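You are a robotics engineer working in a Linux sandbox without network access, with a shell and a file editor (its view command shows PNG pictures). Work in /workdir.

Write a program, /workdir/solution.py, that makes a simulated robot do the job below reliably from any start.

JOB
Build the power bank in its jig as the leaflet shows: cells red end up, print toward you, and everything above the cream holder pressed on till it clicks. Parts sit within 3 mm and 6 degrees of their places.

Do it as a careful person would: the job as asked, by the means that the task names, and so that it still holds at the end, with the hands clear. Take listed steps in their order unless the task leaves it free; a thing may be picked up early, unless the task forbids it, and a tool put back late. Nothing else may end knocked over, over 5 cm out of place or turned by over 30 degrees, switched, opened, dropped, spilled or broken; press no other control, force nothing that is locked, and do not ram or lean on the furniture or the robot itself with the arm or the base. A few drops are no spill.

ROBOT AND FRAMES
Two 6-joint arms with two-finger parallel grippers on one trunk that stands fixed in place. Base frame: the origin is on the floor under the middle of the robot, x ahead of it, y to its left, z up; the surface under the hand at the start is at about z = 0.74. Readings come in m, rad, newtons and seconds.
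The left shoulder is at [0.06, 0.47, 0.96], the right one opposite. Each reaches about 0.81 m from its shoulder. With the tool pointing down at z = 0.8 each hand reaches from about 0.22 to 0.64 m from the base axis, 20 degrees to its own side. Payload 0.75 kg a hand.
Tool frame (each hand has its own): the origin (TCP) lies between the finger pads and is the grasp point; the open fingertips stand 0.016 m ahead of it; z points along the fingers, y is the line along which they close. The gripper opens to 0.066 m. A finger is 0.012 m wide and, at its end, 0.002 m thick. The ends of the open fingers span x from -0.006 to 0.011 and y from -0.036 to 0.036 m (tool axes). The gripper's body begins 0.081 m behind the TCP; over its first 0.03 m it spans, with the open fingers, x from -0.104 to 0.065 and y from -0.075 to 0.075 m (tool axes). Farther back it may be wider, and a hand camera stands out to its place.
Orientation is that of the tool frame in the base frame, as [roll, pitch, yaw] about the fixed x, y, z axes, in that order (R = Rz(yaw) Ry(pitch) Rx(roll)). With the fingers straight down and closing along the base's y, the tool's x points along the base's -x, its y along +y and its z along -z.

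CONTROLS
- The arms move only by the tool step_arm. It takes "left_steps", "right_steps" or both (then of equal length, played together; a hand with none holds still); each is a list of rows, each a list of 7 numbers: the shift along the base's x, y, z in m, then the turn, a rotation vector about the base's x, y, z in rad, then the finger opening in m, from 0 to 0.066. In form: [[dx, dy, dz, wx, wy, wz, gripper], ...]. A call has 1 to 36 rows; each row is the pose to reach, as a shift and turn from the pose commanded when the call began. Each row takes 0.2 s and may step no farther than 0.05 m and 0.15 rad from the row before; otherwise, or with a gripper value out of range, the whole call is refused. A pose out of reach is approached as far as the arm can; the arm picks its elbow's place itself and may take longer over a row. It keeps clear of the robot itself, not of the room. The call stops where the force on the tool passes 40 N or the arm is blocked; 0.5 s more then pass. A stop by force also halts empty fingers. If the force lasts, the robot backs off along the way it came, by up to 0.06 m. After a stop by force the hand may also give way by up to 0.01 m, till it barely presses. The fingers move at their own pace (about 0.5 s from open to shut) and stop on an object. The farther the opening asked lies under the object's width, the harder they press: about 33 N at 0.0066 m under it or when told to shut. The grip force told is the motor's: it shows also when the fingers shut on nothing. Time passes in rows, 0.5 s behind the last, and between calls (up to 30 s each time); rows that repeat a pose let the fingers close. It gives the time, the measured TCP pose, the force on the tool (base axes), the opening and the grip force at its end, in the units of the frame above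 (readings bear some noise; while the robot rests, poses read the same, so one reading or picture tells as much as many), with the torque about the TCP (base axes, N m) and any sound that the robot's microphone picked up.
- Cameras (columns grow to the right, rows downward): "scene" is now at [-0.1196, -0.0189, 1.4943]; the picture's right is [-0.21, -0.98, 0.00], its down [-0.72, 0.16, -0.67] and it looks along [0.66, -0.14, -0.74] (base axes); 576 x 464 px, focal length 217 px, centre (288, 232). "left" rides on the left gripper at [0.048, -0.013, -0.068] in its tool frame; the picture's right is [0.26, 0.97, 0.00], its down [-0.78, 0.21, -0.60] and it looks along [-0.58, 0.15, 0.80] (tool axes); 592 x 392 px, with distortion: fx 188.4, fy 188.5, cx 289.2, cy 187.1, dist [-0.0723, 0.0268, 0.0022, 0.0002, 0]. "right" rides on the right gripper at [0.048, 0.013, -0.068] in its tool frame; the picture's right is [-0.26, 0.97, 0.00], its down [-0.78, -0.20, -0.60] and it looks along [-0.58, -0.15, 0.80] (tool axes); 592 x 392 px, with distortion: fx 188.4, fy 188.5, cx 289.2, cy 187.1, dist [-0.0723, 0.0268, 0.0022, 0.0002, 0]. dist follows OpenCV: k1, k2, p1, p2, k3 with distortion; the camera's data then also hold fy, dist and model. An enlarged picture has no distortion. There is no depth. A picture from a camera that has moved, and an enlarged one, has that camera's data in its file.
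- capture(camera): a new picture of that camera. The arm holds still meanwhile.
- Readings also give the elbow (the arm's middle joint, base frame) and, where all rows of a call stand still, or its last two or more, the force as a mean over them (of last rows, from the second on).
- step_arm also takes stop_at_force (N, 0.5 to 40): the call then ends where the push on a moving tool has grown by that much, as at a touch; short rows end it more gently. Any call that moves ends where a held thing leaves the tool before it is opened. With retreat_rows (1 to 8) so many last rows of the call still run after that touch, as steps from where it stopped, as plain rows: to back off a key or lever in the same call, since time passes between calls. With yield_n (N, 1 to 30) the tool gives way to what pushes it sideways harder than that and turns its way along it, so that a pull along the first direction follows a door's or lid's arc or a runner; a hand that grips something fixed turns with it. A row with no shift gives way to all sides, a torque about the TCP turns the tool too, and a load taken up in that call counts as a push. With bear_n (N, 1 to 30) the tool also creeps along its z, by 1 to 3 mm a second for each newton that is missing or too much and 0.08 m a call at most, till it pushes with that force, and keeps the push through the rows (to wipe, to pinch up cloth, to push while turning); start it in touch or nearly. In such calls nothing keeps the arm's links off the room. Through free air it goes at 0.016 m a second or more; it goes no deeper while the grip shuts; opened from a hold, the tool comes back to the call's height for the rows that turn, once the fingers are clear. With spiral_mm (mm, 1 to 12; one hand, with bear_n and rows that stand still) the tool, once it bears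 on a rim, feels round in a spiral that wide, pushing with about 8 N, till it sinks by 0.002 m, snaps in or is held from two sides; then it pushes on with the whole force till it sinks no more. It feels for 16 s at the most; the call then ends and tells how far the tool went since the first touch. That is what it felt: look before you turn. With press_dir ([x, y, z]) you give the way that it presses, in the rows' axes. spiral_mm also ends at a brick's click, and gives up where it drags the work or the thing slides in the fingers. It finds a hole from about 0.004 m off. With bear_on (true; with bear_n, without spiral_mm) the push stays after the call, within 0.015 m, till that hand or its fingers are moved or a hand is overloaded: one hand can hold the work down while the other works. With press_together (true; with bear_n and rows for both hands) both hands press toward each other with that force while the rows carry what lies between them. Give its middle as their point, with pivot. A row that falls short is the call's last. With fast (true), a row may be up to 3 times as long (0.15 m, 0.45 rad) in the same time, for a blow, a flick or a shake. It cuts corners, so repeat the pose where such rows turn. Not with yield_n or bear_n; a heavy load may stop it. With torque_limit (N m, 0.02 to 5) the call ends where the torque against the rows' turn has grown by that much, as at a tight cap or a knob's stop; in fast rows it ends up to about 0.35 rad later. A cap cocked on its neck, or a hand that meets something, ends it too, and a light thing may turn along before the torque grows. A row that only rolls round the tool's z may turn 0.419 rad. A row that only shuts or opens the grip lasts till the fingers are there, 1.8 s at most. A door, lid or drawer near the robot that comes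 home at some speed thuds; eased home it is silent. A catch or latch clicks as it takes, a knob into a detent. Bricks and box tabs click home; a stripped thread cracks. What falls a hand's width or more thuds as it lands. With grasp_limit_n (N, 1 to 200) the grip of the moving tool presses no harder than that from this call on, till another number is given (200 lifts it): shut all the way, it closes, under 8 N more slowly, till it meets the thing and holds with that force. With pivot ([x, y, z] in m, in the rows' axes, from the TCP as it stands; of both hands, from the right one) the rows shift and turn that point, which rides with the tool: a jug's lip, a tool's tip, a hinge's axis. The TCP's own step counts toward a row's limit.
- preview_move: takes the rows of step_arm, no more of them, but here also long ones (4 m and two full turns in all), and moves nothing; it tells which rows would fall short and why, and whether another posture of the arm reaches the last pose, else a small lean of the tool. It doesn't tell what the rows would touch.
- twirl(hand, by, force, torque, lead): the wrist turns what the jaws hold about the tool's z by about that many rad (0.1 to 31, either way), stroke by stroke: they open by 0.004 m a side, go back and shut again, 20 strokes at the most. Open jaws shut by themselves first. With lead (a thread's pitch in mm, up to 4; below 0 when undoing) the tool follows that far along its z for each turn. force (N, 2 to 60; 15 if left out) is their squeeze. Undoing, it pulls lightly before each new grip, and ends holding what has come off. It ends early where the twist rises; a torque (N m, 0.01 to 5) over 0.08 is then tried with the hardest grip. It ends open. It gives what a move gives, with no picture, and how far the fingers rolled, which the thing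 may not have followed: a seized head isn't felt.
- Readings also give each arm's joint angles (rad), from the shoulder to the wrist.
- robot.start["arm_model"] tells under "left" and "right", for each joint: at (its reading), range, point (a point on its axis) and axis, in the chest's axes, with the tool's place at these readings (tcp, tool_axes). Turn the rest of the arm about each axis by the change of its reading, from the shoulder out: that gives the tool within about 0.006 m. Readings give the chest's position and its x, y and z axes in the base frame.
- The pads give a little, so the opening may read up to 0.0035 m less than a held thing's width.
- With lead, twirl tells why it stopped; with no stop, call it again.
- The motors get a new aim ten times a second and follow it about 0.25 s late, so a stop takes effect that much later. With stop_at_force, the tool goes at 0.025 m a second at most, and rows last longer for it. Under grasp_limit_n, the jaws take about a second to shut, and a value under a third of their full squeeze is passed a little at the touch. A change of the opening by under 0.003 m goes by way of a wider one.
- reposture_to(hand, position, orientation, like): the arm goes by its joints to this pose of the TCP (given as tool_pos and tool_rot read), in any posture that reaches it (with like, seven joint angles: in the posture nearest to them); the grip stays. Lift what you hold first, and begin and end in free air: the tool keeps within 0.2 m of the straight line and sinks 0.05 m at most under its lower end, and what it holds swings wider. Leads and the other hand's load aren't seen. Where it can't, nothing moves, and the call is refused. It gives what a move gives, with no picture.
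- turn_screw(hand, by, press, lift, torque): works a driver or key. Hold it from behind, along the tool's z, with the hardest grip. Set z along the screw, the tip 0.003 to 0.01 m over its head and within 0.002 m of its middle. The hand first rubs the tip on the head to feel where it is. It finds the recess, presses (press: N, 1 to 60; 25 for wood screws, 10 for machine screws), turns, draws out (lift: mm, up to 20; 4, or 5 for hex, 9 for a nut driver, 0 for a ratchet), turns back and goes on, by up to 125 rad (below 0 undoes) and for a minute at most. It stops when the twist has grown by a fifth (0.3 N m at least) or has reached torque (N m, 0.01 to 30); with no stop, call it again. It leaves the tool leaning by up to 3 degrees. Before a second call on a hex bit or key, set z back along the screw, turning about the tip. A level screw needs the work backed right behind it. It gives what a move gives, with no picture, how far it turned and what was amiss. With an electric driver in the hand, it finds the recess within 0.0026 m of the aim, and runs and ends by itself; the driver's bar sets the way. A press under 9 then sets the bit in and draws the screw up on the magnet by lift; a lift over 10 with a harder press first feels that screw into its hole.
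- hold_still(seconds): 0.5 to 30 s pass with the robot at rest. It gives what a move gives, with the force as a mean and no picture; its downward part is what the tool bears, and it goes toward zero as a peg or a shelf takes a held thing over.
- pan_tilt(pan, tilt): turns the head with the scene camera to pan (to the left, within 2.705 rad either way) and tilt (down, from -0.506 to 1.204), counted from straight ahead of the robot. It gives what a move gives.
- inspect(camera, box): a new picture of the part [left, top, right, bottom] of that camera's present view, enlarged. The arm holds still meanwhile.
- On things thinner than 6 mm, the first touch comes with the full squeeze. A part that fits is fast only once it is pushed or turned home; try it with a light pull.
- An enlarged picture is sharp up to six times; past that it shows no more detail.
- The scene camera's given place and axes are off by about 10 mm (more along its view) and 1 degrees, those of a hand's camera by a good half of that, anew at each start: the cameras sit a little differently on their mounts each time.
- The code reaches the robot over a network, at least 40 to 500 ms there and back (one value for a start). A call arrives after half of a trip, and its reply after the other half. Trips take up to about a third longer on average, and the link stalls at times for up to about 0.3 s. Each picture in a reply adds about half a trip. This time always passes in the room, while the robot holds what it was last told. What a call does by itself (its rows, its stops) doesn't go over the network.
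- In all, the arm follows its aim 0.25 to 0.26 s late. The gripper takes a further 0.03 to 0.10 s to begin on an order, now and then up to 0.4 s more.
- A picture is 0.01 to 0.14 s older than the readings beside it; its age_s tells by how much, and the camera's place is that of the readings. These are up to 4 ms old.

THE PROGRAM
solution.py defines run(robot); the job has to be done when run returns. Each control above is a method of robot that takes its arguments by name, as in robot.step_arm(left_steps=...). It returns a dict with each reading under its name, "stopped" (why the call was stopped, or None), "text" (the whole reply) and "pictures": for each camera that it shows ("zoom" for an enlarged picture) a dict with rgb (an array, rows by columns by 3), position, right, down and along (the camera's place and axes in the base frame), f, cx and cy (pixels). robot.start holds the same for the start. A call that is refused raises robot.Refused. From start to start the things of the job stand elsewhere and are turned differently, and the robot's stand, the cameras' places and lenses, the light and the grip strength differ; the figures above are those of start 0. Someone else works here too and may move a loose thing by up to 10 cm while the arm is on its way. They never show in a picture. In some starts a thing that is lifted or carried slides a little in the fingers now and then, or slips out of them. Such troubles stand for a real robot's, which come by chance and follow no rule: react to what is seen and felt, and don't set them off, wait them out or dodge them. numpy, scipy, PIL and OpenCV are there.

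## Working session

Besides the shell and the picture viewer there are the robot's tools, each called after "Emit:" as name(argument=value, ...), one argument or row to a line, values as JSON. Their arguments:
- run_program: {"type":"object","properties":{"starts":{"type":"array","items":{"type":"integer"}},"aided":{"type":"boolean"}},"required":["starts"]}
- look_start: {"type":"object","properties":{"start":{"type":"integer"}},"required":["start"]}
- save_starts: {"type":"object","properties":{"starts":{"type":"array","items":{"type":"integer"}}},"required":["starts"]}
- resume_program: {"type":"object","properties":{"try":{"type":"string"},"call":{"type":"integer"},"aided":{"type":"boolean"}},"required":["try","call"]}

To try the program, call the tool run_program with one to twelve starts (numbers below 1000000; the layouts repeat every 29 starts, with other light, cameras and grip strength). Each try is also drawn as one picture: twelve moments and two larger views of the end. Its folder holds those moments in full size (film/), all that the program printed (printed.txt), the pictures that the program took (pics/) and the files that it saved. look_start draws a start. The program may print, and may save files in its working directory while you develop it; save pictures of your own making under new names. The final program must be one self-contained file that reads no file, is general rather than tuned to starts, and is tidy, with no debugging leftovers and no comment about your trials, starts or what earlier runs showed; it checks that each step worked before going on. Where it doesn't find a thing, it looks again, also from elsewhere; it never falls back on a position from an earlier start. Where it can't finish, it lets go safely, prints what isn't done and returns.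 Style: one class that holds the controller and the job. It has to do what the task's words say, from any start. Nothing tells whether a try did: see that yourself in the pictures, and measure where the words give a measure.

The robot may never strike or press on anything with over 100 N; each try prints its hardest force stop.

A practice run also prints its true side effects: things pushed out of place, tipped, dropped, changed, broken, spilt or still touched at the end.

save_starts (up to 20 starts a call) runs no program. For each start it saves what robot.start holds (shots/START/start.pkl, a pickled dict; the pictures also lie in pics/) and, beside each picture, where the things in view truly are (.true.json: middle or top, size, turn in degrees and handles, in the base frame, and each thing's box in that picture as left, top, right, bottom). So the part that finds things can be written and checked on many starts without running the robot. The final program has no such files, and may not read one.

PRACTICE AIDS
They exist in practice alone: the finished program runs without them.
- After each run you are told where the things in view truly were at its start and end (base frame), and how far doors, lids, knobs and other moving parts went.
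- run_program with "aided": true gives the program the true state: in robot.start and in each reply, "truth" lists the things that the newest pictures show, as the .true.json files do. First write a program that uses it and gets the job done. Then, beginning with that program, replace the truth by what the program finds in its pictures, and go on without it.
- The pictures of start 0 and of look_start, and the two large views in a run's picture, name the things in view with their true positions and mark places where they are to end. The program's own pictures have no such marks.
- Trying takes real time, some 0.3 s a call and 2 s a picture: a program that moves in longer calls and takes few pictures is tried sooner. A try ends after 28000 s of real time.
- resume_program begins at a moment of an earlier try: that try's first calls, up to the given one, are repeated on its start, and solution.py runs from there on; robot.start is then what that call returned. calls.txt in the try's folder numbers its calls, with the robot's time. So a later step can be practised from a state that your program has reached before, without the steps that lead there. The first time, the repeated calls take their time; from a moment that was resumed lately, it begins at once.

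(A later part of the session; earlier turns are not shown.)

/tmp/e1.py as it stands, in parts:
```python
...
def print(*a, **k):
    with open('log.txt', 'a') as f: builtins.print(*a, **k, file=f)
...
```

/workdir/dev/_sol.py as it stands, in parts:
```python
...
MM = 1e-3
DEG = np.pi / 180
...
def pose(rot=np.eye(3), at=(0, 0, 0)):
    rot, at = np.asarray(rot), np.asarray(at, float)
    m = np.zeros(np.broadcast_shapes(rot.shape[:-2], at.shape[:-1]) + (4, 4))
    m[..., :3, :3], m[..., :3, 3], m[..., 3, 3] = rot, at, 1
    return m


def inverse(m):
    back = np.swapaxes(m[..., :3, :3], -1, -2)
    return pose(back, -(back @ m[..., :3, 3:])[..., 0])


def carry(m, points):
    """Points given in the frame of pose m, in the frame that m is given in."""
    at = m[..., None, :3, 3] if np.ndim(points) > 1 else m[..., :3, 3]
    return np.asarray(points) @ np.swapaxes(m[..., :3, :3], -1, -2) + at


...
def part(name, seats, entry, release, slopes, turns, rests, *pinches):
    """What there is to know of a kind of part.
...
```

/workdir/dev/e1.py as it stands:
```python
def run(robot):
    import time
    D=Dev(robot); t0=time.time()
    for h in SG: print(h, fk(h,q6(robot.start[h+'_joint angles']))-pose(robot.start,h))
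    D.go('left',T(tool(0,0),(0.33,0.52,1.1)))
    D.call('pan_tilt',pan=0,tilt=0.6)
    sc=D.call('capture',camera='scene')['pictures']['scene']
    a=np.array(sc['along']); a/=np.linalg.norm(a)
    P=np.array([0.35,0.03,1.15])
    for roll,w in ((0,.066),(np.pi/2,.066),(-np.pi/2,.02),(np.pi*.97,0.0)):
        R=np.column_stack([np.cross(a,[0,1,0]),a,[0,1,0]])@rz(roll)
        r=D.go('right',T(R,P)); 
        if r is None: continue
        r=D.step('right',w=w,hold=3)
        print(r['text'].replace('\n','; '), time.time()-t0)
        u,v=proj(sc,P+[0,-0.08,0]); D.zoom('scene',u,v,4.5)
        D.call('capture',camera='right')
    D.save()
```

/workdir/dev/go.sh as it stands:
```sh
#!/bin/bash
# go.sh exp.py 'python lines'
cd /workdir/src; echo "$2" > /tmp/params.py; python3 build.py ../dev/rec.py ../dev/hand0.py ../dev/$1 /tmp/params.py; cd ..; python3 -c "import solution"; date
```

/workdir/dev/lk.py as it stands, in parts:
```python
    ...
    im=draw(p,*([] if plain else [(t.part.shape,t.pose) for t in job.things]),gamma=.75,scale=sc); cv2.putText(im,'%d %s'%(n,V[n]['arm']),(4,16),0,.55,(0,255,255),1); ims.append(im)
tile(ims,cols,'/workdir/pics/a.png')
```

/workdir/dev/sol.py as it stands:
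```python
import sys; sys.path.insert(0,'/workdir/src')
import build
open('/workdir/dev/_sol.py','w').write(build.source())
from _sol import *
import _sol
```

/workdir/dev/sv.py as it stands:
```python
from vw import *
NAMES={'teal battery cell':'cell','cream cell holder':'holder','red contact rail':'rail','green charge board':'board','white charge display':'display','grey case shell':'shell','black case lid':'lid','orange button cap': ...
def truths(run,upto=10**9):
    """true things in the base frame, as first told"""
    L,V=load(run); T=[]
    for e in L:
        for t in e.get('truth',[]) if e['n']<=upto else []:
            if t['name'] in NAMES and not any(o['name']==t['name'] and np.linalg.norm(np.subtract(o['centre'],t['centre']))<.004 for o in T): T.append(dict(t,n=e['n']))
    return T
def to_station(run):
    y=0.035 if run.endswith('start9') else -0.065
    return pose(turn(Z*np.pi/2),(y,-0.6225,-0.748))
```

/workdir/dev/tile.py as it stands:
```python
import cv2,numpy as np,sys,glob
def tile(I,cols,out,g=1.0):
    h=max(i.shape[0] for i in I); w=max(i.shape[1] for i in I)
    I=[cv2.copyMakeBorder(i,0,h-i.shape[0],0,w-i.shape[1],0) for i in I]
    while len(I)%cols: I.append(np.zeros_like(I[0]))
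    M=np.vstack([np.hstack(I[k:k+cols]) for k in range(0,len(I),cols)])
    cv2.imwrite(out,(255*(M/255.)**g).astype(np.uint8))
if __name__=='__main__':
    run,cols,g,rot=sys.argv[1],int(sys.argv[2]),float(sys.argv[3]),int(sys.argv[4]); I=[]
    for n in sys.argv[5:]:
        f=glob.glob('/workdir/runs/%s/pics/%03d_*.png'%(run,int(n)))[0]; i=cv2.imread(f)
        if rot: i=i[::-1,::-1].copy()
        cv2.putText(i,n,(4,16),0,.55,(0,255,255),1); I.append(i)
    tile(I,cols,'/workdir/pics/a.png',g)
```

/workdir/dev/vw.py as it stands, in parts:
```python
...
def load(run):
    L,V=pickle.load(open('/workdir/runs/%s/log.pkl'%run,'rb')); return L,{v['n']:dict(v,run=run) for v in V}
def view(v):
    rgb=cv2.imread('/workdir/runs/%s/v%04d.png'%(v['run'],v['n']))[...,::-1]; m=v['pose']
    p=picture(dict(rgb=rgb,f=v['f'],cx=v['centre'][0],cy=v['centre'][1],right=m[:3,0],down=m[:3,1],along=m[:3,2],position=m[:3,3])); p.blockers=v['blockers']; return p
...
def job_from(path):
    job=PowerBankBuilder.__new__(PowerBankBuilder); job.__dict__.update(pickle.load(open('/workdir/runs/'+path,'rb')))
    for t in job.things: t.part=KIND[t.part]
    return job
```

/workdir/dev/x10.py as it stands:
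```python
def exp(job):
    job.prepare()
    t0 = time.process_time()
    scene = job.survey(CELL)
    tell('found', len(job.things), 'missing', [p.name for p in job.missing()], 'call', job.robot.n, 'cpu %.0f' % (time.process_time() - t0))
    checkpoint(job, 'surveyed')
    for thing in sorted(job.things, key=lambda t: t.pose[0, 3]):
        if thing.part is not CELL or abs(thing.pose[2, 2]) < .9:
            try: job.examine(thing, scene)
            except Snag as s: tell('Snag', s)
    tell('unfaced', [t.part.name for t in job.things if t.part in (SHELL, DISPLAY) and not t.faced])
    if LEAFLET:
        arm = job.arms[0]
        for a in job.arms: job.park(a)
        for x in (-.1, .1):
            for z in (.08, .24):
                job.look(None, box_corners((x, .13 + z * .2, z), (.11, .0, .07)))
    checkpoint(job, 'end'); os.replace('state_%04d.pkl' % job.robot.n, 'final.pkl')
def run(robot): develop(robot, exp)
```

```bash
cd /workdir/dev; PYTHONPATH=/workdir/dev python3 /tmp/e1.py; ./go.sh x10.py "LEAFLET=True"; grep -n "#D" ../src/*.py | wc -l; grep -n "print(" ../src/*.py | grep -v "#D"; grep -n clicks ../src/*.py
```

```text
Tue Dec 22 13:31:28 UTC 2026
23
../src/j_job.py:49:                print("Snag: %s." % snag)
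../src/h_handle.py:250:        last, clicks = 0, self.clicks
../src/h_handle.py:255:            if reply["stopped"] or self.clicks > clicks:
../src/j_job.py:3:    def secure(self, arm, thing, seat, clicks):
../src/j_job.py:4:        """Presses a thing that lies in its seat till it clicks."""
../src/j_job.py:9:            if self.clicks > clicks:
../src/j_job.py:27:        clicks = self.clicks
../src/j_job.py:29:        self.secure(arm, thing, seat, clicks)
```

Emit:
run_program(
  starts=[0,1,2,3,4,5,6,7,8,9],
  aided=true,
)

```text
start 0: the program ran to its end; ended at 112 s after 81 calls; force stops 0; side effects: none; picture: runs/028_start0/film.png
truly, at the start (base frame, m): teal battery cell middle [0.448, 0.295, 0.78], turned 90.0 degrees; teal battery cell middle [0.448, 0.243, 0.78], turned 130.0 degrees; teal battery cell middle [0.448, 0.191, 0.78], turned 170.0 degrees; teal battery cell middle [0.374, 0.163, 0.772], turned 9.0 degrees; teal battery cell middle [0.546, 0.315, 0.78], turned -15.0 degrees; teal battery cell middle [0.513, 0.243, 0.78], turned -70.0 degrees; teal battery cell middle [0.513, 0.191, 0.78], turned -30.0 degrees; teal battery cell middle [0.513, 0.139, 0.78], turned 10.0 degrees; cream cell holder middle [0.653, 0.305, 0.762], turned 123.0 degrees; red contact rail middle [0.599, 0.088, 0.76], turned -146.0 degrees; red contact rail middle [0.41, 0.046, 0.754], turned 97.0 degrees; green charge board middle [0.5, 0.022, 0.76], turned -90.0 degrees; white charge display middle [0.501, -0.138, 0.756], turned 88.0 degrees; grey case shell middle [0.594, -0.244, 0.792], turned 44.0 degrees; black case lid middle [0.376, -0.318, 0.755], turned 83.0 degrees; orange button cap middle [0.453, -0.2, 0.755], turned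 -141.0 degrees
truly, at the end (base frame, m): teal battery cell middle [0.448, 0.295, 0.78], turned 90.0 degrees; teal battery cell middle [0.448, 0.243, 0.78], turned 130.0 degrees; teal battery cell middle [0.448, 0.191, 0.78], turned 170.0 degrees; teal battery cell middle [0.374, 0.163, 0.772], turned 9.0 degrees; teal battery cell middle [0.546, 0.315, 0.78], turned -15.0 degrees; teal battery cell middle [0.513, 0.243, 0.78], turned -70.0 degrees; teal battery cell middle [0.513, 0.191, 0.78], turned -30.0 degrees; teal battery cell middle [0.513, 0.139, 0.78], turned 10.0 degrees; cream cell holder middle [0.653, 0.305, 0.762], turned 123.0 degrees; red contact rail middle [0.599, 0.088, 0.76], turned -146.0 degrees; red contact rail middle [0.41, 0.046, 0.754], turned 97.0 degrees; green charge board middle [0.5, 0.022, 0.76], turned -90.0 degrees; white charge display middle [0.501, -0.138, 0.756], turned 88.0 degrees; grey case shell middle [0.594, -0.244, 0.792], turned 44.0 degrees; black case lid middle [0.376, -0.318, 0.755], turned 83.0 degrees; orange button cap middle [0.453, -0.2, 0.755], turned -141.0 degrees
found 19 missing [] call 51 cpu 8
unfaced []
calls 81 pics 42 real 161 s cpu 21

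start 1: the program ran to its end; ended at 142 s after 84 calls; force stops 0; side effects: none; picture: runs/028_start1/film.png
truly, at the start (base frame, m): teal battery cell middle [0.415, 0.4, 0.772], turned -140.0 degrees; teal battery cell middle [0.448, 0.243, 0.78], turned 130.0 degrees; teal battery cell middle [0.448, 0.191, 0.78], turned 170.0 degrees; teal battery cell middle [0.417, -0.076, 0.78], turned -45.0 degrees; teal battery cell middle [0.527, 0.346, 0.772], turned 31.0 degrees; teal battery cell middle [0.513, 0.243, 0.78], turned -70.0 degrees; teal battery cell middle [0.513, 0.191, 0.78], turned -30.0 degrees; teal battery cell middle [0.553, 0.113, 0.78], turned 40.0 degrees; cream cell holder middle [0.65, 0.296, 0.763], turned -165.0 degrees; red contact rail middle [0.376, 0.223, 0.75], turned 45.0 degrees; red contact rail middle [0.535, 0.025, 0.754], turned -108.0 degrees; green charge board middle [0.407, -0.142, 0.759], turned 176.0 degrees; white charge display middle [0.692, -0.215, 0.756], turned -153.0 degrees; grey case shell middle [0.524, -0.305, 0.792], turned 53.0 degrees; black case lid middle [0.638, -0.45, 0.759], turned -14.0 degrees; orange button cap middle [0.394, -0.314, 0.747], turned 145.0 degrees
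truly, at the end (base frame, m): teal battery cell middle [0.415, 0.4, 0.772], turned -140.0 degrees; teal battery cell middle [0.448, 0.243, 0.78], turned 130.0 degrees; teal battery cell middle [0.448, 0.191, 0.78], turned 170.0 degrees; teal battery cell middle [0.417, -0.076, 0.78], turned -45.0 degrees; teal battery cell middle [0.527, 0.346, 0.772], turned 31.0 degrees; teal battery cell middle [0.513, 0.243, 0.78], turned -70.0 degrees; teal battery cell middle [0.513, 0.191, 0.78], turned -30.0 degrees; teal battery cell middle [0.553, 0.113, 0.78], turned 40.0 degrees; cream cell holder middle [0.65, 0.296, 0.763], turned -165.0 degrees; red contact rail middle [0.376, 0.223, 0.75], turned 45.0 degrees; red contact rail middle [0.535, 0.025, 0.754], turned -108.0 degrees; green charge board middle [0.407, -0.142, 0.759], turned 176.0 degrees; white charge display middle [0.692, -0.215, 0.756], turned -153.0 degrees; grey case shell middle [0.524, -0.305, 0.792], turned 53.0 degrees; black case lid middle [0.638, -0.45, 0.759], turned -14.0 degrees; orange button cap middle [0.394, -0.314, 0.747], turned 145.0 degrees
found 19 missing [] call 53 cpu 9
unfaced []
calls 84 pics 43 real 200 s cpu 23

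start 2: the program ran to its end; ended at 196 s after 124 calls; force stops 0; side effects: none; picture: runs/028_start2/film.png
truly, at the start (base frame, m): teal battery cell middle [0.338, 0.352, 0.772], turned -177.0 degrees; teal battery cell middle [0.448, 0.243, 0.78], turned 130.0 degrees; teal battery cell middle [0.305, 0.192, 0.772], turned -135.0 degrees; teal battery cell middle [0.351, 0.022, 0.772], turned -81.0 degrees; teal battery cell middle [0.534, 0.376, 0.749], turned -180.0 degrees; teal battery cell middle [0.513, 0.243, 0.78], turned -70.0 degrees; teal battery cell middle [0.513, 0.191, 0.78], turned -30.0 degrees; teal battery cell middle [0.545, 0.142, 0.78], turned -145.0 degrees; cream cell holder middle [0.608, 0.27, 0.763], turned -90.0 degrees; red contact rail middle [0.552, 0.225, 0.754], turned -93.0 degrees; red contact rail middle [0.68, 0.13, 0.754], turned 118.0 degrees; green charge board middle [0.388, -0.068, 0.752], turned -97.0 degrees; white charge display middle [0.509, -0.052, 0.756], turned -120.0 degrees; grey case shell middle [0.579, -0.209, 0.792], turned 39.0 degrees; black case lid middle [0.654, -0.368, 0.759], turned 8.0 degrees; white dust plug middle [0.424, -0.273, 0.758], turned 38.0 degrees
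truly, at the end (base frame, m): teal battery cell middle [0.338, 0.352, 0.772], turned -177.0 degrees; teal battery cell middle [0.448, 0.243, 0.78], turned 130.0 degrees; teal battery cell middle [0.305, 0.192, 0.772], turned -135.0 degrees; teal battery cell middle [0.351, 0.022, 0.772], turned -81.0 degrees; teal battery cell middle [0.534, 0.376, 0.749], turned -180.0 degrees; teal battery cell middle [0.513, 0.243, 0.78], turned -70.0 degrees; teal battery cell middle [0.513, 0.191, 0.78], turned -30.0 degrees; teal battery cell middle [0.545, 0.142, 0.78], turned -145.0 degrees; cream cell holder middle [0.608, 0.27, 0.763], turned -90.0 degrees; red contact rail middle [0.552, 0.225, 0.754], turned -93.0 degrees; red contact rail middle [0.68, 0.13, 0.754], turned 118.0 degrees; green charge board middle [0.388, -0.068, 0.752], turned -97.0 degrees; white charge display middle [0.509, -0.052, 0.756], turned -120.0 degrees; grey case shell middle [0.579, -0.209, 0.792], turned 39.0 degrees; black case lid middle [0.654, -0.368, 0.759], turned 8.0 degrees; white dust plug middle [0.424, -0.273, 0.758], turned 38.0 degrees
found 18 missing ['button'] call 93 cpu 16
unfaced []
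calls 124 pics 60 real 258 s cpu 29

start 3: the program ran to its end; ended at 158 s after 93 calls; force stops 0; side effects: none; picture: runs/028_start3/film.png
truly, at the start (base frame, m): teal battery cell middle [0.491, 0.349, 0.772], turned 113.0 degrees; teal battery cell middle [0.448, 0.243, 0.78], turned 130.0 degrees; teal battery cell middle [0.385, 0.272, 0.772], turned 67.0 degrees; teal battery cell middle [0.362, 0.106, 0.772], turned -93.0 degrees; teal battery cell middle [0.549, 0.263, 0.78], turned 97.0 degrees; teal battery cell middle [0.513, 0.243, 0.78], turned -70.0 degrees; teal battery cell middle [0.513, 0.191, 0.78], turned -30.0 degrees; teal battery cell middle [0.534, 0.093, 0.78], turned -49.0 degrees; cream cell holder middle [0.608, 0.27, 0.763], turned -90.0 degrees; red contact rail middle [0.706, -0.143, 0.754], turned -73.0 degrees; red contact rail middle [0.513, -0.003, 0.754], turned 99.0 degrees; green charge board middle [0.384, -0.081, 0.753], turned -179.0 degrees; white charge display middle [0.535, -0.376, 0.756], turned 94.0 degrees; grey case shell middle [0.546, -0.214, 0.792], turned 28.0 degrees; black case lid middle [0.533, -0.494, 0.756], turned -89.0 degrees; orange button cap middle [0.377, -0.17, 0.747], turned -121.0 degrees
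truly, at the end (base frame, m): teal battery cell middle [0.491, 0.349, 0.772], turned 113.0 degrees; teal battery cell middle [0.448, 0.243, 0.78], turned 130.0 degrees; teal battery cell middle [0.385, 0.272, 0.772], turned 67.0 degrees; teal battery cell middle [0.362, 0.106, 0.772], turned -93.0 degrees; teal battery cell middle [0.549, 0.263, 0.78], turned 97.0 degrees; teal battery cell middle [0.513, 0.243, 0.78], turned -70.0 degrees; teal battery cell middle [0.513, 0.191, 0.78], turned -30.0 degrees; teal battery cell middle [0.534, 0.093, 0.78], turned -49.0 degrees; cream cell holder middle [0.608, 0.27, 0.763], turned -90.0 degrees; red contact rail middle [0.706, -0.143, 0.754], turned -73.0 degrees; red contact rail middle [0.513, -0.003, 0.754], turned 99.0 degrees; green charge board middle [0.384, -0.081, 0.753], turned -179.0 degrees; white charge display middle [0.535, -0.376, 0.756], turned 94.0 degrees; grey case shell middle [0.546, -0.214, 0.792], turned 28.0 degrees; black case lid middle [0.533, -0.494, 0.756], turned -89.0 degrees; orange button cap middle [0.377, -0.17, 0.747], turned -121.0 degrees
found 19 missing [] call 59 cpu 12
Snag the display is not where it was
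unfaced []
calls 93 pics 45 real 217 s cpu 25

start 4: the program ran to its end; ended at 202 s after 119 calls; force stops 0; side effects: none; picture: runs/028_start4/film.png
truly, at the start (base frame, m): teal battery cell middle [0.458, 0.326, 0.78], turned -139.0 degrees; teal battery cell middle [0.448, 0.243, 0.78], turned 130.0 degrees; teal battery cell middle [0.448, 0.191, 0.78], turned 170.0 degrees; teal battery cell middle [0.332, 0.131, 0.772], turned 120.0 degrees; teal battery cell middle [0.546, 0.315, 0.78], turned -75.0 degrees; teal battery cell middle [0.701, 0.275, 0.78], turned 11.0 degrees; teal battery cell middle [0.513, 0.191, 0.78], turned -30.0 degrees; teal battery cell middle [0.559, 0.136, 0.78], turned -28.0 degrees; cream cell holder middle [0.608, 0.27, 0.763], turned -90.0 degrees; red contact rail middle [0.511, 0.002, 0.754], turned 75.0 degrees; red contact rail middle [0.549, -0.014, 0.754], turned 90.0 degrees; green charge board middle [0.364, -0.071, 0.752], turned -98.0 degrees; white charge display middle [0.35, -0.263, 0.748], turned -1.0 degrees; grey case shell middle [0.583, -0.23, 0.792], turned -77.0 degrees; black case lid middle [0.495, -0.388, 0.759], turned -46.0 degrees; white dust plug middle [0.524, -0.113, 0.758], turned -32.0 degrees
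truly, at the end (base frame, m): teal battery cell middle [0.458, 0.326, 0.78], turned -139.0 degrees; teal battery cell middle [0.448, 0.243, 0.78], turned 130.0 degrees; teal battery cell middle [0.448, 0.191, 0.78], turned 170.0 degrees; teal battery cell middle [0.332, 0.131, 0.772], turned 120.0 degrees; teal battery cell middle [0.546, 0.315, 0.78], turned -75.0 degrees; teal battery cell middle [0.701, 0.275, 0.78], turned 11.0 degrees; teal battery cell middle [0.513, 0.191, 0.78], turned -30.0 degrees; teal battery cell middle [0.559, 0.136, 0.78], turned -28.0 degrees; cream cell holder middle [0.608, 0.27, 0.763], turned -90.0 degrees; red contact rail middle [0.511, 0.002, 0.754], turned 75.0 degrees; red contact rail middle [0.549, -0.014, 0.754], turned 90.0 degrees; green charge board middle [0.364, -0.071, 0.752], turned -98.0 degrees; white charge display middle [0.35, -0.263, 0.748], turned -1.0 degrees; grey case shell middle [0.583, -0.23, 0.792], turned -77.0 degrees; black case lid middle [0.495, -0.388, 0.759], turned -46.0 degrees; white dust plug middle [0.524, -0.113, 0.758], turned -32.0 degrees
found 18 missing ['display'] call 93 cpu 31
unfaced []
calls 119 pics 59 real 262 s cpu 44

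start 5: the program ran to its end; ended at 136 s after 89 calls; force stops 0; side effects: none; picture: runs/028_start5/film.png
truly, at the start (base frame, m): teal battery cell middle [0.474, 0.35, 0.772], turned 130.0 degrees; teal battery cell middle [0.448, 0.243, 0.78], turned 130.0 degrees; teal battery cell middle [0.448, 0.191, 0.78], turned 170.0 degrees; teal battery cell middle [0.362, 0.122, 0.772], turned 93.0 degrees; teal battery cell middle [0.513, 0.295, 0.78], turned -110.0 degrees; teal battery cell middle [0.678, 0.276, 0.78], turned 30.0 degrees; teal battery cell middle [0.549, 0.155, 0.78], turned 148.0 degrees; teal battery cell middle [0.513, 0.139, 0.78], turned 10.0 degrees; cream cell holder middle [0.608, 0.27, 0.763], turned -90.0 degrees; red contact rail middle [0.723, 0.193, 0.754], turned 144.0 degrees; red contact rail middle [0.352, 0.176, 0.75], turned 152.0 degrees; green charge board middle [0.523, -0.039, 0.761], turned -2.0 degrees; white charge display middle [0.362, -0.379, 0.748], turned 66.0 degrees; grey case shell middle [0.556, -0.252, 0.792], turned -1.0 degrees; black case lid middle [0.671, -0.427, 0.759], turned -10.0 degrees; orange button cap middle [0.337, -0.078, 0.747], turned 68.0 degrees
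truly, at the end (base frame, m): teal battery cell middle [0.474, 0.35, 0.772], turned 130.0 degrees; teal battery cell middle [0.448, 0.243, 0.78], turned 130.0 degrees; teal battery cell middle [0.448, 0.191, 0.78], turned 170.0 degrees; teal battery cell middle [0.362, 0.122, 0.772], turned 93.0 degrees; teal battery cell middle [0.513, 0.295, 0.78], turned -110.0 degrees; teal battery cell middle [0.678, 0.276, 0.78], turned 30.0 degrees; teal battery cell middle [0.549, 0.155, 0.78], turned 148.0 degrees; teal battery cell middle [0.513, 0.139, 0.78], turned 10.0 degrees; cream cell holder middle [0.608, 0.27, 0.763], turned -90.0 degrees; red contact rail middle [0.723, 0.193, 0.754], turned 144.0 degrees; red contact rail middle [0.352, 0.176, 0.75], turned 152.0 degrees; green charge board middle [0.523, -0.039, 0.761], turned -2.0 degrees; white charge display middle [0.362, -0.379, 0.748], turned 66.0 degrees; grey case shell middle [0.556, -0.252, 0.792], turned -1.0 degrees; black case lid middle [0.671, -0.427, 0.759], turned -10.0 degrees; orange button cap middle [0.337, -0.078, 0.747], turned 68.0 degrees
found 19 missing [] call 56 cpu 15
unfaced ['display']
calls 89 pics 44 real 189 s cpu 28

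start 6: the program ran to its end; ended at 143 s after 91 calls; force stops 0; side effects: none; picture: runs/028_start6/film.png
truly, at the start (base frame, m): teal battery cell middle [0.582, 0.378, 0.772], turned 7.0 degrees; teal battery cell middle [0.448, 0.243, 0.78], turned 130.0 degrees; teal battery cell middle [0.448, 0.191, 0.78], turned 170.0 degrees; teal battery cell middle [0.329, 0.13, 0.772], turned -180.0 degrees; teal battery cell middle [0.694, 0.284, 0.78], turned 103.0 degrees; teal battery cell middle [0.513, 0.243, 0.78], turned -70.0 degrees; teal battery cell middle [0.513, 0.191, 0.78], turned -30.0 degrees; teal battery cell middle [0.556, 0.123, 0.78], turned -125.0 degrees; cream cell holder middle [0.608, 0.27, 0.763], turned -90.0 degrees; red contact rail middle [0.509, -0.099, 0.754], turned -68.0 degrees; red contact rail middle [0.616, 0.032, 0.754], turned 9.0 degrees; green charge board middle [0.375, 0.034, 0.752], turned 101.0 degrees; white charge display middle [0.517, -0.23, 0.756], turned -14.0 degrees; grey case shell middle [0.636, -0.186, 0.792], turned -173.0 degrees; black case lid middle [0.49, -0.493, 0.757], turned -62.0 degrees; orange button cap middle [0.302, -0.177, 0.747], turned 102.0 degrees
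truly, at the end (base frame, m): teal battery cell middle [0.582, 0.378, 0.772], turned 7.0 degrees; teal battery cell middle [0.448, 0.243, 0.78], turned 130.0 degrees; teal battery cell middle [0.448, 0.191, 0.78], turned 170.0 degrees; teal battery cell middle [0.329, 0.13, 0.772], turned -180.0 degrees; teal battery cell middle [0.694, 0.284, 0.78], turned 103.0 degrees; teal battery cell middle [0.513, 0.243, 0.78], turned -70.0 degrees; teal battery cell middle [0.513, 0.191, 0.78], turned -30.0 degrees; teal battery cell middle [0.556, 0.123, 0.78], turned -125.0 degrees; cream cell holder middle [0.608, 0.27, 0.763], turned -90.0 degrees; red contact rail middle [0.509, -0.099, 0.754], turned -68.0 degrees; red contact rail middle [0.616, 0.032, 0.754], turned 9.0 degrees; green charge board middle [0.375, 0.034, 0.752], turned 101.0 degrees; white charge display middle [0.517, -0.23, 0.756], turned -14.0 degrees; grey case shell middle [0.636, -0.186, 0.792], turned -173.0 degrees; black case lid middle [0.49, -0.493, 0.757], turned -62.0 degrees; orange button cap middle [0.302, -0.177, 0.747], turned 102.0 degrees
found 19 missing [] call 57 cpu 12
unfaced []
calls 91 pics 44 real 195 s cpu 25

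start 7: the program ran to its end; ended at 129 s after 86 calls; force stops 0; side effects: none; picture: runs/028_start7/film.png
truly, at the start (base frame, m): teal battery cell middle [0.411, 0.348, 0.772], turned -6.0 degrees; teal battery cell middle [0.448, 0.243, 0.78], turned 130.0 degrees; teal battery cell middle [0.448, 0.191, 0.78], turned 170.0 degrees; teal battery cell middle [0.396, 0.124, 0.772], turned 116.0 degrees; teal battery cell middle [0.513, 0.295, 0.78], turned -110.0 degrees; teal battery cell middle [0.675, 0.261, 0.78], turned 55.0 degrees; teal battery cell middle [0.513, 0.191, 0.78], turned -30.0 degrees; teal battery cell middle [0.513, 0.139, 0.78], turned 10.0 degrees; cream cell holder middle [0.608, 0.27, 0.763], turned -90.0 degrees; red contact rail middle [0.416, 0.043, 0.754], turned 72.0 degrees; red contact rail middle [0.597, 0.36, 0.75], turned -9.0 degrees; green charge board middle [0.498, 0.017, 0.76], turned -90.0 degrees; white charge display middle [0.524, -0.144, 0.756], turned 14.0 degrees; grey case shell middle [0.628, -0.235, 0.792], turned -90.0 degrees; black case lid middle [0.48, -0.345, 0.759], turned 155.0 degrees; orange button cap middle [0.505, -0.104, 0.755], turned 153.0 degrees
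truly, at the end (base frame, m): teal battery cell middle [0.411, 0.348, 0.772], turned -6.0 degrees; teal battery cell middle [0.448, 0.243, 0.78], turned 130.0 degrees; teal battery cell middle [0.448, 0.191, 0.78], turned 170.0 degrees; teal battery cell middle [0.396, 0.124, 0.772], turned 116.0 degrees; teal battery cell middle [0.513, 0.295, 0.78], turned -110.0 degrees; teal battery cell middle [0.675, 0.261, 0.78], turned 55.0 degrees; teal battery cell middle [0.513, 0.191, 0.78], turned -30.0 degrees; teal battery cell middle [0.513, 0.139, 0.78], turned 10.0 degrees; cream cell holder middle [0.608, 0.27, 0.763], turned -90.0 degrees; red contact rail middle [0.416, 0.043, 0.754], turned 72.0 degrees; red contact rail middle [0.597, 0.36, 0.75], turned -9.0 degrees; green charge board middle [0.498, 0.017, 0.76], turned -90.0 degrees; white charge display middle [0.524, -0.144, 0.756], turned 14.0 degrees; grey case shell middle [0.628, -0.235, 0.792], turned -90.0 degrees; black case lid middle [0.48, -0.345, 0.759], turned 155.0 degrees; orange button cap middle [0.505, -0.104, 0.755], turned 153.0 degrees
found 19 missing [] call 57 cpu 13
unfaced ['display']
calls 86 pics 44 real 192 s cpu 27

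start 8: the program ran to its end; ended at 170 s after 101 calls; force stops 0; side effects: none; picture: runs/028_start8/film.png
truly, at the start (base frame, m): teal battery cell middle [0.462, 0.325, 0.78], turned -146.0 degrees; teal battery cell middle [0.375, 0.272, 0.749], turned 90.0 degrees; teal battery cell middle [0.358, 0.191, 0.772], turned 56.0 degrees; teal battery cell middle [0.388, 0.123, 0.772], turned 136.0 degrees; teal battery cell middle [0.672, 0.295, 0.78], turned -104.0 degrees; teal battery cell middle [0.513, 0.243, 0.78], turned -70.0 degrees; teal battery cell middle [0.669, 0.171, 0.78], turned 128.0 degrees; teal battery cell middle [0.513, 0.139, 0.78], turned 10.0 degrees; cream cell holder middle [0.608, 0.27, 0.763], turned -90.0 degrees; red contact rail middle [0.37, 0.03, 0.75], turned 102.0 degrees; red contact rail middle [0.513, 0.051, 0.754], turned -72.0 degrees; green charge board middle [0.387, -0.092, 0.751], turned -70.0 degrees; white charge display middle [0.603, -0.284, 0.756], turned 105.0 degrees; grey case shell middle [0.371, -0.269, 0.788], turned -84.0 degrees; black case lid middle [0.547, -0.496, 0.756], turned 132.0 degrees; white dust plug middle [0.303, -0.404, 0.75], turned 76.0 degrees
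truly, at the end (base frame, m): teal battery cell middle [0.462, 0.325, 0.78], turned -146.0 degrees; teal battery cell middle [0.375, 0.272, 0.749], turned 90.0 degrees; teal battery cell middle [0.358, 0.191, 0.772], turned 56.0 degrees; teal battery cell middle [0.388, 0.123, 0.772], turned 136.0 degrees; teal battery cell middle [0.672, 0.295, 0.78], turned -104.0 degrees; teal battery cell middle [0.513, 0.243, 0.78], turned -70.0 degrees; teal battery cell middle [0.669, 0.171, 0.78], turned 128.0 degrees; teal battery cell middle [0.513, 0.139, 0.78], turned 10.0 degrees; cream cell holder middle [0.608, 0.27, 0.763], turned -90.0 degrees; red contact rail middle [0.37, 0.03, 0.75], turned 102.0 degrees; red contact rail middle [0.513, 0.051, 0.754], turned -72.0 degrees; green charge board middle [0.387, -0.092, 0.751], turned -70.0 degrees; white charge display middle [0.603, -0.284, 0.756], turned 105.0 degrees; grey case shell middle [0.371, -0.269, 0.788], turned -84.0 degrees; black case lid middle [0.547, -0.496, 0.756], turned 132.0 degrees; white dust plug middle [0.303, -0.404, 0.75], turned 76.0 degrees
found 19 missing [] call 68 cpu 17
Snag the plug is not where it was
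Snag the plug is not where it was
unfaced []
calls 101 pics 51 real 211 s cpu 31

start 9: the program ran to its end; ended at 185 s after 109 calls; force stops 0; side effects: none; picture: runs/028_start9/film.png
truly, at the start (base frame, m): teal battery cell middle [0.425, 0.482, 0.772], turned -153.0 degrees; teal battery cell middle [0.448, 0.343, 0.78], turned 130.0 degrees; teal battery cell middle [0.312, 0.25, 0.772], turned -66.0 degrees; teal battery cell middle [0.284, 0.134, 0.772], turned -3.0 degrees; teal battery cell middle [0.593, 0.485, 0.749], turned -176.0 degrees; teal battery cell middle [0.554, 0.37, 0.78], turned -101.0 degrees; teal battery cell middle [0.562, 0.248, 0.78], turned -6.0 degrees; teal battery cell middle [0.548, 0.213, 0.78], turned -95.0 degrees; cream cell holder middle [0.693, 0.417, 0.756], turned -115.0 degrees; red contact rail middle [0.487, 0.465, 0.756], turned 81.0 degrees; red contact rail middle [0.656, 0.287, 0.754], turned -178.0 degrees; green charge board middle [0.355, 0.115, 0.752], turned 77.0 degrees; white charge display middle [0.706, 0.207, 0.756], turned 87.0 degrees; grey case shell middle [0.552, -0.144, 0.792], turned -37.0 degrees; black case lid middle [0.55, -0.4, 0.756], turned 13.0 degrees; orange button cap middle [0.452, -0.053, 0.755], turned -84.0 degrees
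truly, at the end (base frame, m): teal battery cell middle [0.425, 0.482, 0.772], turned -153.0 degrees; teal battery cell middle [0.448, 0.343, 0.78], turned 130.0 degrees; teal battery cell middle [0.312, 0.25, 0.772], turned -66.0 degrees; teal battery cell middle [0.284, 0.134, 0.772], turned -3.0 degrees; teal battery cell middle [0.593, 0.485, 0.749], turned -176.0 degrees; teal battery cell middle [0.554, 0.37, 0.78], turned -101.0 degrees; teal battery cell middle [0.562, 0.248, 0.78], turned -6.0 degrees; teal battery cell middle [0.548, 0.213, 0.78], turned -95.0 degrees; cream cell holder middle [0.693, 0.417, 0.756], turned -115.0 degrees; red contact rail middle [0.487, 0.465, 0.756], turned 81.0 degrees; red contact rail middle [0.656, 0.287, 0.754], turned -178.0 degrees; green charge board middle [0.355, 0.115, 0.752], turned 77.0 degrees; white charge display middle [0.706, 0.207, 0.756], turned 87.0 degrees; grey case shell middle [0.552, -0.144, 0.792], turned -37.0 degrees; black case lid middle [0.55, -0.4, 0.756], turned 13.0 degrees; orange button cap middle [0.452, -0.053, 0.755], turned -84.0 degrees
found 19 missing [] call 76 cpu 23
unfaced []
calls 109 pics 54 real 229 s cpu 38
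```

```bash
cd /workdir/dev; cat > cmp.py <<'E'
"""cmp.py run... : believed things (final.pkl) against the truth"""
from sv import *
for run in sys.argv[1:]:
    job=job_from(run+'/final.pkl'); T=truths(run); S=to_station(run); used=set(); print('##',run, 'truths',len(T))
    for t in job.things:
        mid=carry(t.pose,t.part.middle)
        c=[(np.linalg.norm(carry(S,np.array(o['centre']))-mid),i) for i,o in enumerate(T) if NAMES[o['name']]==t.part.name]
        d,i=min(c,default=(9,-1))
        tilt=np.arccos(np.clip(t.pose[2,2],-1,1))/DEG
        if d>.02: print('   FALSE?',t.part.name,(mid*1e3).round(),'score %.2f'%t.score,'tilt %.0f'%tilt); continue
        used.add(i); o=T[i]
        yaw=np.arctan2(t.pose[1,0],t.pose[0,0])/DEG-90; per=360/len(t.part.turns) if len(t.part.turns)<3 else 0
        dy=(yaw-o['yaw']+per/2)%per-per/2 if per else 0
        e=(mid-carry(S,np.array(o['centre'])))*1e3
        bad=np.abs(e).max()>3 or abs(dy)>5 or abs(tilt-o['tilt'])>5
        if bad or (t.part.name in('plug','display','button') and '-v' in os.environ.get('V','')): print('  ',t.part.name,(mid*1e3).round(),'err',e.round(1),'dyaw %.0f'%dy,'tilt %.0f/%d'%(tilt,o['tilt']),'score %.2f'%t.score, 'BAD' if bad else '')
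    for i,o in enumerate(T):
        if i not in used: print('   MISSED',NAMES[o['name']],(carry(S,np.array(o['centre']))*1e3).round(),'tilt',o['tilt'],'n',o['n'])
E
sed -i '1a import os' cmp.py; export OMP_NUM_THREADS=1; V=-v python3 cmp.py $(cd ../runs; ls -d 028*)
```

```text
## 028_start0 truths 16
   button [ 135. -169.    6.] err [ 0.1  0.1 -0.8] dyaw 0 tilt 2/0 score 1.51 
   FALSE? plug [-155.  -96.    9.] score 1.45 tilt 2
   FALSE? plug [270. -51.  10.] score 1.31 tilt 3
   display [  73. -121.    8.] err [-0.4  0.   0.2] dyaw -0 tilt 0/0 score 1.26 
   FALSE? plug [  99. -300.    1.] score 1.34 tilt 3
## 028_start1 truths 16
   cell [-406. -104.   32.] err [ 4.5 -8.7  8.3] dyaw 0 tilt 1/0 score 1.42 BAD
   button [ 250. -228.   -2.] err [ 0.7  0.7 -1. ] dyaw 0 tilt 2/0 score 1.76 
   FALSE? plug [ -83. -187.    5.] score 1.51 tilt 88
   FALSE? plug [ 73. -65.  10.] score 1.33 tilt 3
   FALSE? plug [337. 150.  -4.] score 1.35 tilt 87
   display [150.  69.   8.] err [ 0.1 -0.8  0.3] dyaw 0 tilt 1/0 score 1.40 
## 028_start2 truths 17
   shell [145. -41.  39.] err [ 0.6  2.8 -4.8] dyaw -0 tilt 0/0 score 1.38 BAD
   display [ -13. -114.    8.] err [-0.5 -1.   0.2] dyaw -0 tilt 1/0 score 1.39 
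   FALSE? plug [ 314. -187.   10.] score 1.48 tilt 2
   plug [ 208. -199.   11.] err [ 0.2 -0.5  0.7] dyaw 1 tilt 3/0 score 1.40 
   FALSE? plug [ 127. -295.    1.] score 1.27 tilt 2
   rail [-291.  -69.    6.] err [-0.8  1.5 -0.2] dyaw 0 tilt 105/90 score 1.32 BAD
   MISSED button [140.  62.   7.] tilt 0 n 18
## 028_start3 truths 16
   button [ 106. -245.   -4.] err [ 1.1  0.9 -2.7] dyaw 0 tilt 1/0 score 1.75 
   FALSE? plug [312. -87.  11.] score 1.27 tilt 91
   FALSE? plug [301. -12.  10.] score 1.52 tilt 3
   FALSE? plug [ -83. -178.    9.] score 1.22 tilt 3
   MISSED display [311. -88.   8.] tilt 0 n 1
## 028_start4 truths 17
   rail [ -67. -111.    6.] err [0.3 0.6 0.1] dyaw 0 tilt 98/90 score 1.36 BAD
   button [437. -68.  -2.] err [ 1.2  0.2 -1.2] dyaw 0 tilt 1/0 score 1.78 
   plug [ 48. -98.   9.] err [ 0.2  0.7 -1. ] dyaw -0 tilt 2/0 score 1.43 
   FALSE? plug [ 199. -271.    0.] score 1.29 tilt 84
   FALSE? plug [ 41. -66.  10.] score 1.39 tilt 2
   MISSED display [ 198. -273.    0.] tilt 0 n 1
## 028_start5 truths 16
   button [  13. -284.   -3.] err [-0.   1.2 -1.7] dyaw 0 tilt 2/0 score 1.69 
   FALSE? plug [ 248. -254.   -3.] score 1.39 tilt 82
   FALSE? plug [-63. -88.   9.] score 1.29 tilt 2
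   FALSE? plug [ 415. -132.    1.] score 1.25 tilt 3
   shell [186. -65.  40.] err [-0.8  1.7 -3.8] dyaw -0 tilt 1/0 score 1.15 BAD
   display [ 315. -261.   -1.] err [ 0.6 -0.2 -0.8] dyaw 0 tilt 178/180 score 1.40 
## 028_start6 truths 16
   button [ 113. -319.   -3.] err [ 0.7  1.5 -2.4] dyaw 0 tilt 1/0 score 1.70 
   FALSE? plug [  37. -213.   10.] score 1.68 tilt 2
   FALSE? plug [288.  44.   9.] score 1.37 tilt 3
   FALSE? plug [ 278. -133.    9.] score 1.33 tilt 3
   display [ 164. -106.    8.] err [-1.1 -0.8  0.3] dyaw -0 tilt 1/0 score 1.38 
## 028_start7 truths 16
   button [  39. -117.    6.] err [ 0.3  0.3 -1.3] dyaw 0 tilt 3/0 score 1.63 
   FALSE? plug [  54. -294.   -0.] score 1.43 tilt 3
   display [ 79. -99.   8.] err [-0.1 -0.7 -0.3] dyaw -0 tilt 1/0 score 1.26 
   FALSE? plug [147. -60.   9.] score 1.43 tilt 2
   FALSE? plug [ 264. -348.    1.] score 1.41 tilt 3
## 028_start8 truths 17
   button [170.  57.   7.] err [ 0.5 -0.2 -0.3] dyaw 0 tilt 3/0 score 1.54 
   FALSE? plug [ 227. -109.   11.] score 1.54 tilt 3
   shell [ 206. -250.   37.] err [ 2.1  1.4 -3. ] dyaw -0 tilt 6/6 score 1.21 BAD
   display [220. -20.   8.] err [ 0.8 -0.3  0.2] dyaw -0 tilt 1/0 score 1.22 
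   MISSED plug [ 339. -320.    2.] tilt 0 n 1
## 028_start9 truths 16
   cell [-450.  -28.   -2.] err [-0.5  1.9 -3.1] dyaw 0 tilt 89/90 score 1.45 BAD
   button [  88. -171.    6.] err [-0.  -0.  -1.2] dyaw 0 tilt 2/0 score 1.62 
   FALSE? plug [-135. -111.   10.] score 1.58 tilt 2
   FALSE? plug [ 385. -178.   10.] score 1.36 tilt 2
   FALSE? plug [ 346. -298.    1.] score 1.16 tilt 2
   display [-172.   83.    8.] err [-0.2 -0.9 -0.4] dyaw -0 tilt 1/0 score 1.37 
```

```bash
cd /workdir/dev; export OMP_NUM_THREADS=1; for s in 3 4 8; do echo "## $s"; grep -E "white|examined|contrast|blues|Snag" ../runs/028_start$s/log.txt | cut -c1-130; done; grep -hE "contrast|blues" ../runs/028_start*/log.txt | tr -d '\n' | tr -s ' '
```

```text
## 3
     scene white 0.75 [314. -93.  10.] 1.24 plug
     scene white 0.72 [306.  -3.  10.] 1.21 plug
     scene white 0.68 [257. 112.  10.] 1.07 plug
     scene white 0.64 [320. -85.  10.] 1.27 plug
     scene white 0.54 [255. 102.  10.] 1.08 plug
     right white 0.78 [300. -10.  10.] 1.52 plug
     right white 0.40 [ -84. -179.   10.] 1.22 plug
     left white 0.12 [-279.  -46.   10.] 0.00 
     left white 0.08 [-292.  -47.   10.] 0.00 
     left white 0.06 [-318.  -47.   10.] 0.00 
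     left white 0.06 [-293.   17.   10.] 0.00 
     right white 0.71 [257. 115.  10.] 0.87 display
   examined holder 1.77 [ 1.  -3.4  3.1 -3.3 -5.4 -5. ] tilt 0
   examined plug 1.25 [  1.1   0.4   0.4  17.8 -27.9   8.8] tilt 3
   examined rail 1.34 [ -1.1   1.    0.8 -74.3 -37.8 -27.1] tilt 95
   examined board 1.34 [  0.5  -0.5   2.2  -4.6 -21.4  -6.2] tilt 1
   examined rail 1.51 [ -0.   -0.7  -0.2 -33.6 -15.7  -5.8] tilt 93
   examined button 1.75 [ -0.    0.7  -1.2 -29.    5.9   5. ] tilt 1
   examined shell 1.27 [-0.7 -2.1  2.1 -1.2  0.4 -0.4] tilt 1
   contrast 0.016
   examined display 0.72 [   22.1     8.4    -6.    476.4 -3050.4    51.4] tilt 92
Snag the display is not where it was
   examined plug 1.42 [  1.2  -0.6  -0.1  -1.8 -46.   -1.7] tilt 3
   examined plug 1.12 [ -3.9  -4.8   5.4  39.8   8.4 -50.8] tilt 91
   examined lid 1.52 [ 0.   0.9 -1.1 -1.2 -0.4 -4.5] tilt 6
## 4
     scene white 0.81 [ 49. -94.  10.] 1.43 plug
     scene white 0.74 [ 358. -326.   10.] 0.87 plug
     scene white 0.70 [ 196. -285.   10.] 1.29 plug
     scene white 0.57 [ 43. -65.  10.] 1.13 plug
     scene white 0.50 [184. -33.  10.] 0.79 plug
     scene white 0.47 [194. -31.  10.] 0.83 display
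     right white 0.79 [ 40. -66.  10.] 1.39 plug
     right white 0.32 [ 191. -278.   10.] 0.60 display
     right white 0.26 [ 202. -280.   10.] 0.61 display
     right white 0.18 [ 252. -208.   10.] 0.00 
     right white 0.18 [ 234. -209.   10.] 0.00 
     right white 0.74 [ 358. -327.   10.] 0.83 display
     right white 0.29 [ 364. -335.   10.] 0.83 display
     right white 0.27 [ 354. -318.   10.] 0.83 display
     right white 0.13 [ 368. -326.   10.] 0.84 display
     right white 0.17 [208. -59.  10.] 0.00 
     right white 0.14 [205. -49.  10.] 0.00 
     right white 0.12 [208. -69.  10.] 0.00 
     right white 0.10 [203. -39.  10.] 0.00 
     right white 0.25 [187. -76.  10.] 0.00 
     right white 0.24 [170. -80.  10.] 0.00 
     right white 0.23 [159. -82.  10.] 0.00 
     right white 0.23 [197. -73.  10.] 0.00 
     right white 0.79 [ 358. -327.   10.] 0.74 display
     right white 0.45 [159. -56.  10.] 0.00 
     right white 0.44 [148. -59.  10.] 0.00 
     right white 0.41 [ 366. -334.   10.] 0.74 display
     right white 0.12 [ 161. -209.   10.] 0.00 
     right white 0.12 [ 150. -209.   10.] 0.00 
     right white 0.11 [ 140. -210.   10.] 0.00 
     right white 0.11 [  42. -210.   10.] 0.00 
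     right white 0.10 [ 167. -215.   10.] 0.00 
     right white 0.10 [ 178. -216.   10.] 0.00 
     right white 0.09 [ 189. -216.   10.] 0.00 
     right white 0.09 [ 157. -215.   10.] 0.00 
     right white 0.42 [ 316. -153.   10.] 0.25 display
     right white 0.42 [ 304. -166.   10.] 0.49 display
     right white 0.34 [ 330. -141.   10.] 0.34 display
     right white 0.25 [ 327. -152.   10.] 0.31 display
     right white 0.51 [ 195. -279.   10.] 0.64 display
     right white 0.38 [ 204. -281.   10.] 0.73 display
     right white 0.33 [ 190. -269.   10.] 0.66 display
     right white 0.26 [163. -64.  10.] 0.00 
     right white 0.34 [ 317. -152.   10.] 0.55 display
     right white 0.34 [ 303. -166.   10.] 0.49 display
     right white 0.32 [ 365. -108.   10.] 0.34 display
     right white 0.26 [ 331. -140.   10.] 0.52 display
     right white 0.89 [ 359. -326.   10.] 0.72 display
     right white 0.39 [ 360. -336.   10.] 0.67 display
     right white 0.39 [ 364. -108.   10.] 0.00 
     right white 0.38 [ 358. -316.   10.] 0.71 display
     left white 0.22 [-171. -210.   10.] 0.00 
     left white 0.21 [-290.  -47.   10.] 0.47 display
     left white 0.18 [-300.  -46.   10.] 0.48 display
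     left white 0.16 [-125. -210.   10.] 0.00 
     left white 0.11 [ -44. -158.   10.] 0.00 
     left white 0.10 [ -44. -216.   10.] 0.00 
     left white 0.10 [ -53. -156.   10.] 0.00 
     left white 0.10 [-106. -216.   10.] 0.00 
     left white 0.55 [-281.  -46.   10.] 0.64 display
     left white 0.47 [-310.  -46.   10.] 0.52 display
     left white 0.43 [-364.  -47.   10.] 0.51 display
     left white 0.41 [-386.  -46.   10.] 0.59 display
     left white 0.14 [-252. -214.   10.] 0.00 
     left white 0.14 [-272. -214.   10.] 0.00 
     left white 0.12 [-282. -215.   10.] 0.00 
     left white 0.11 [-298. -214.   10.] 0.00 
   examined holder 1.79 [ 1.6 -4.2  4.4 -4.9 -5.  -4. ] tilt 0
   examined rail 1.31 [ -0.2   0.6   1.1 -63.3  -7.7 -17.2] tilt 98
   examined rail 1.42 [ -0.5   1.3  -0.4 -17.2 -31.3 -29.2] tilt 94
   examined board 1.20 [-0.2  1.1 -0.6 -3.7 -0.1 -0.8] tilt 0
   examined plug 1.37 [  0.4   0.7  -0.8   3.9 -45.5  -5.3] tilt 2
   examined plug 1.46 [  0.2   0.    0.2 -10.4 -34.3  29.3] tilt 2
   examined shell 1.06 [-0.3 -0.7  1.  -0.2 -1.5 -2.3] tilt 1
   contrast 0.380
   examined plug 1.22 [ -3.1  -3.    3.7 -47.5 -74.   37.8] tilt 84
   examined lid 1.72 [  0.2   1.   -0.6 -12.1 -13.7   0.9] tilt 1
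   examined button 1.76 [ -0.6   0.8  -0.8 -17.2   5.5   0.9] tilt 1
## 8
     scene white 0.94 [  32. -237.   10.] 1.35 plug
     scene white 0.93 [  12. -243.   10.] 1.37 plug
     scene white 0.85 [  -7. -251.   10.] 1.16 plug
     scene white 0.84 [  46. -226.   10.] 1.18 plug
     scene white 0.81 [ 230. -105.   10.] 1.54 plug
     scene white 0.80 [  56. -223.   10.] 1.00 display
     scene white 0.77 [ 339. -319.   10.] 0.70 display
     right white 0.07 [ 107. -166.   10.] 0.00 
     right white 0.83 [ 339. -319.   10.] 0.60 display
     right white 0.42 [ 290. -296.   10.] -0.52 display
     right white 0.37 [ 276. -298.   10.] -0.31 display
     right white 0.37 [ 252. -300.   10.] -0.06 display
     right white 0.73 [ 339. -319.   10.] 0.74 display
     right white 0.24 [ 330. -315.   10.] 0.77 display
     right white 0.23 [ 349. -320.   10.] 0.75 display
     right white 0.12 [ 331. -325.   10.] 0.72 display
     right white 0.08 [  -6. -208.   10.] 0.00 
     right white 0.06 [ -34. -157.   10.] 0.00 
     right white 0.22 [ 186. -238.   10.] -0.07 display
     right white 0.21 [ 217. -331.   10.] -0.51 display
     right white 0.20 [ 198. -233.   10.] -0.06 display
     right white 0.19 [ 210. -232.   10.] -0.09 display
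     right white 0.38 [210. -20.  10.] 1.00 display
     right white 0.35 [227. -24.  10.] 1.22 display
   examined cell 1.69 [    1.2    64.9     2.7   201.9   100.9 -3124.2] tilt 92
   examined holder 1.73 [ 1.7 -3.8  4.2 -3.5 -4.4 -2.4] tilt 0
   examined rail 1.59 [  0.    0.6  -0.6 -12.9  -5.1  -1.4] tilt 91
   examined rail 1.77 [  0.5   0.6  -0.3  16.2 -15.7 -11.7] tilt 4
   examined plug 0.47 [ -1.5   3.1   2.4  16.3 -14.8  16.1] tilt 94
Snag the plug is not where it was
   examined board 1.14 [-0.1  0.1  0.2 -4.2  5.6  0.7] tilt 30
   examined plug 0.00 [0. 0. 0. 0. 0. 0.] tilt 89
Snag the plug is not where it was
   examined button 1.66 [-0.2  0.8 -0.3 -7.2 34.  14. ] tilt 3
   examined shell 1.05 [ 1.4  1.4 -1.9 -1.2 -4.3 -0.6] tilt 6
   contrast 0.753
   examined display 1.48 [ 0.6  0.4  0.1 15.8 -8.8 -1.2] tilt 1
   blues [ 0.65 -0.15]
   examined plug 1.56 [ -1.4  -1.8   2.  -40.9  20.4  87.4] tilt 3
   examined lid 1.56 [ 0.8  1.6 -1.4  3.6 -0.3 -0.4] tilt 5
 blues [ 0.75 -0.11] contrast 0.013 blues [0.77 0.01] contrast 0.012 blues [ 0.58 -0. ] contrast 0.013 contrast 0.016 contrast 0.380 contrast 0.473 blues [] contrast 0.012 blues [ 0.84 -0.03] blues [0.05 0.01] contrast 0.380 contrast 0.753 blues [ 0.65 -0.15] blues [ 0.76 -0.04] contrast 0.602
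```

```bash
cd /workdir/dev; export OMP_NUM_THREADS=1; cat > crop.py <<'E'
"""crop.py cols size  run:x,y[,z] ... : crops of all views about a station point"""
from vw import *
cols,half=int(sys.argv[1]),float(sys.argv[2])*MM; ims=[]
for a in sys.argv[3:]:
    run,xy=a.split(':'); pt=np.array(([float(v) for v in xy.split(',')]+[5])[:3])*MM; L,V=load(run); c=[]
    for n,v in V.items():
        if n<46: continue
        loc=carry(inverse(v['pose']),pt)
        if loc[2]<.02: continue
        px=v['centre']+v['f']*loc[:2]/loc[2]
        if (px>10).all() and (px<2*v['centre']*0+[566,382]).all(): c.append((v['f']/loc[2]*(1 if v['arm'] else .8),n,px))
    for res,n,px in sorted(c,key=lambda t:-t[0])[:cols]:
        im=cv2.imread('/workdir/runs/%s/v%04d.png'%(run,n)); r=half*res/(1 if V[n]['arm'] else .8); s=110/r
        o=cv2.warpAffine(im,np.array([[s,0,110-s*px[0]],[0,s,110-s*px[1]]]),(220,220),flags=cv2.INTER_CUBIC)
        cv2.putText(o,'%s %d %s'%(run[4:],n,(V[n]['arm'] or 's')[0]),(2,12),0,.4,(0,255,255),1); ims.append(o)
    ims+=[np.zeros((220,220,3),np.uint8)]*(-len(ims)%cols)
tile(ims,cols*2,'/workdir/pics/a.png')
E
rm -f ../pics/a.png; python3 crop.py 3 22 028_start3:312,-87 028_start3:257,112 028_start4:198,-273 028_start4:358,-326 028_start8:339,-320 028_start8:20,-240 028_start5:315,-261 028_start7:79,-99
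```

```text
(no output)
```

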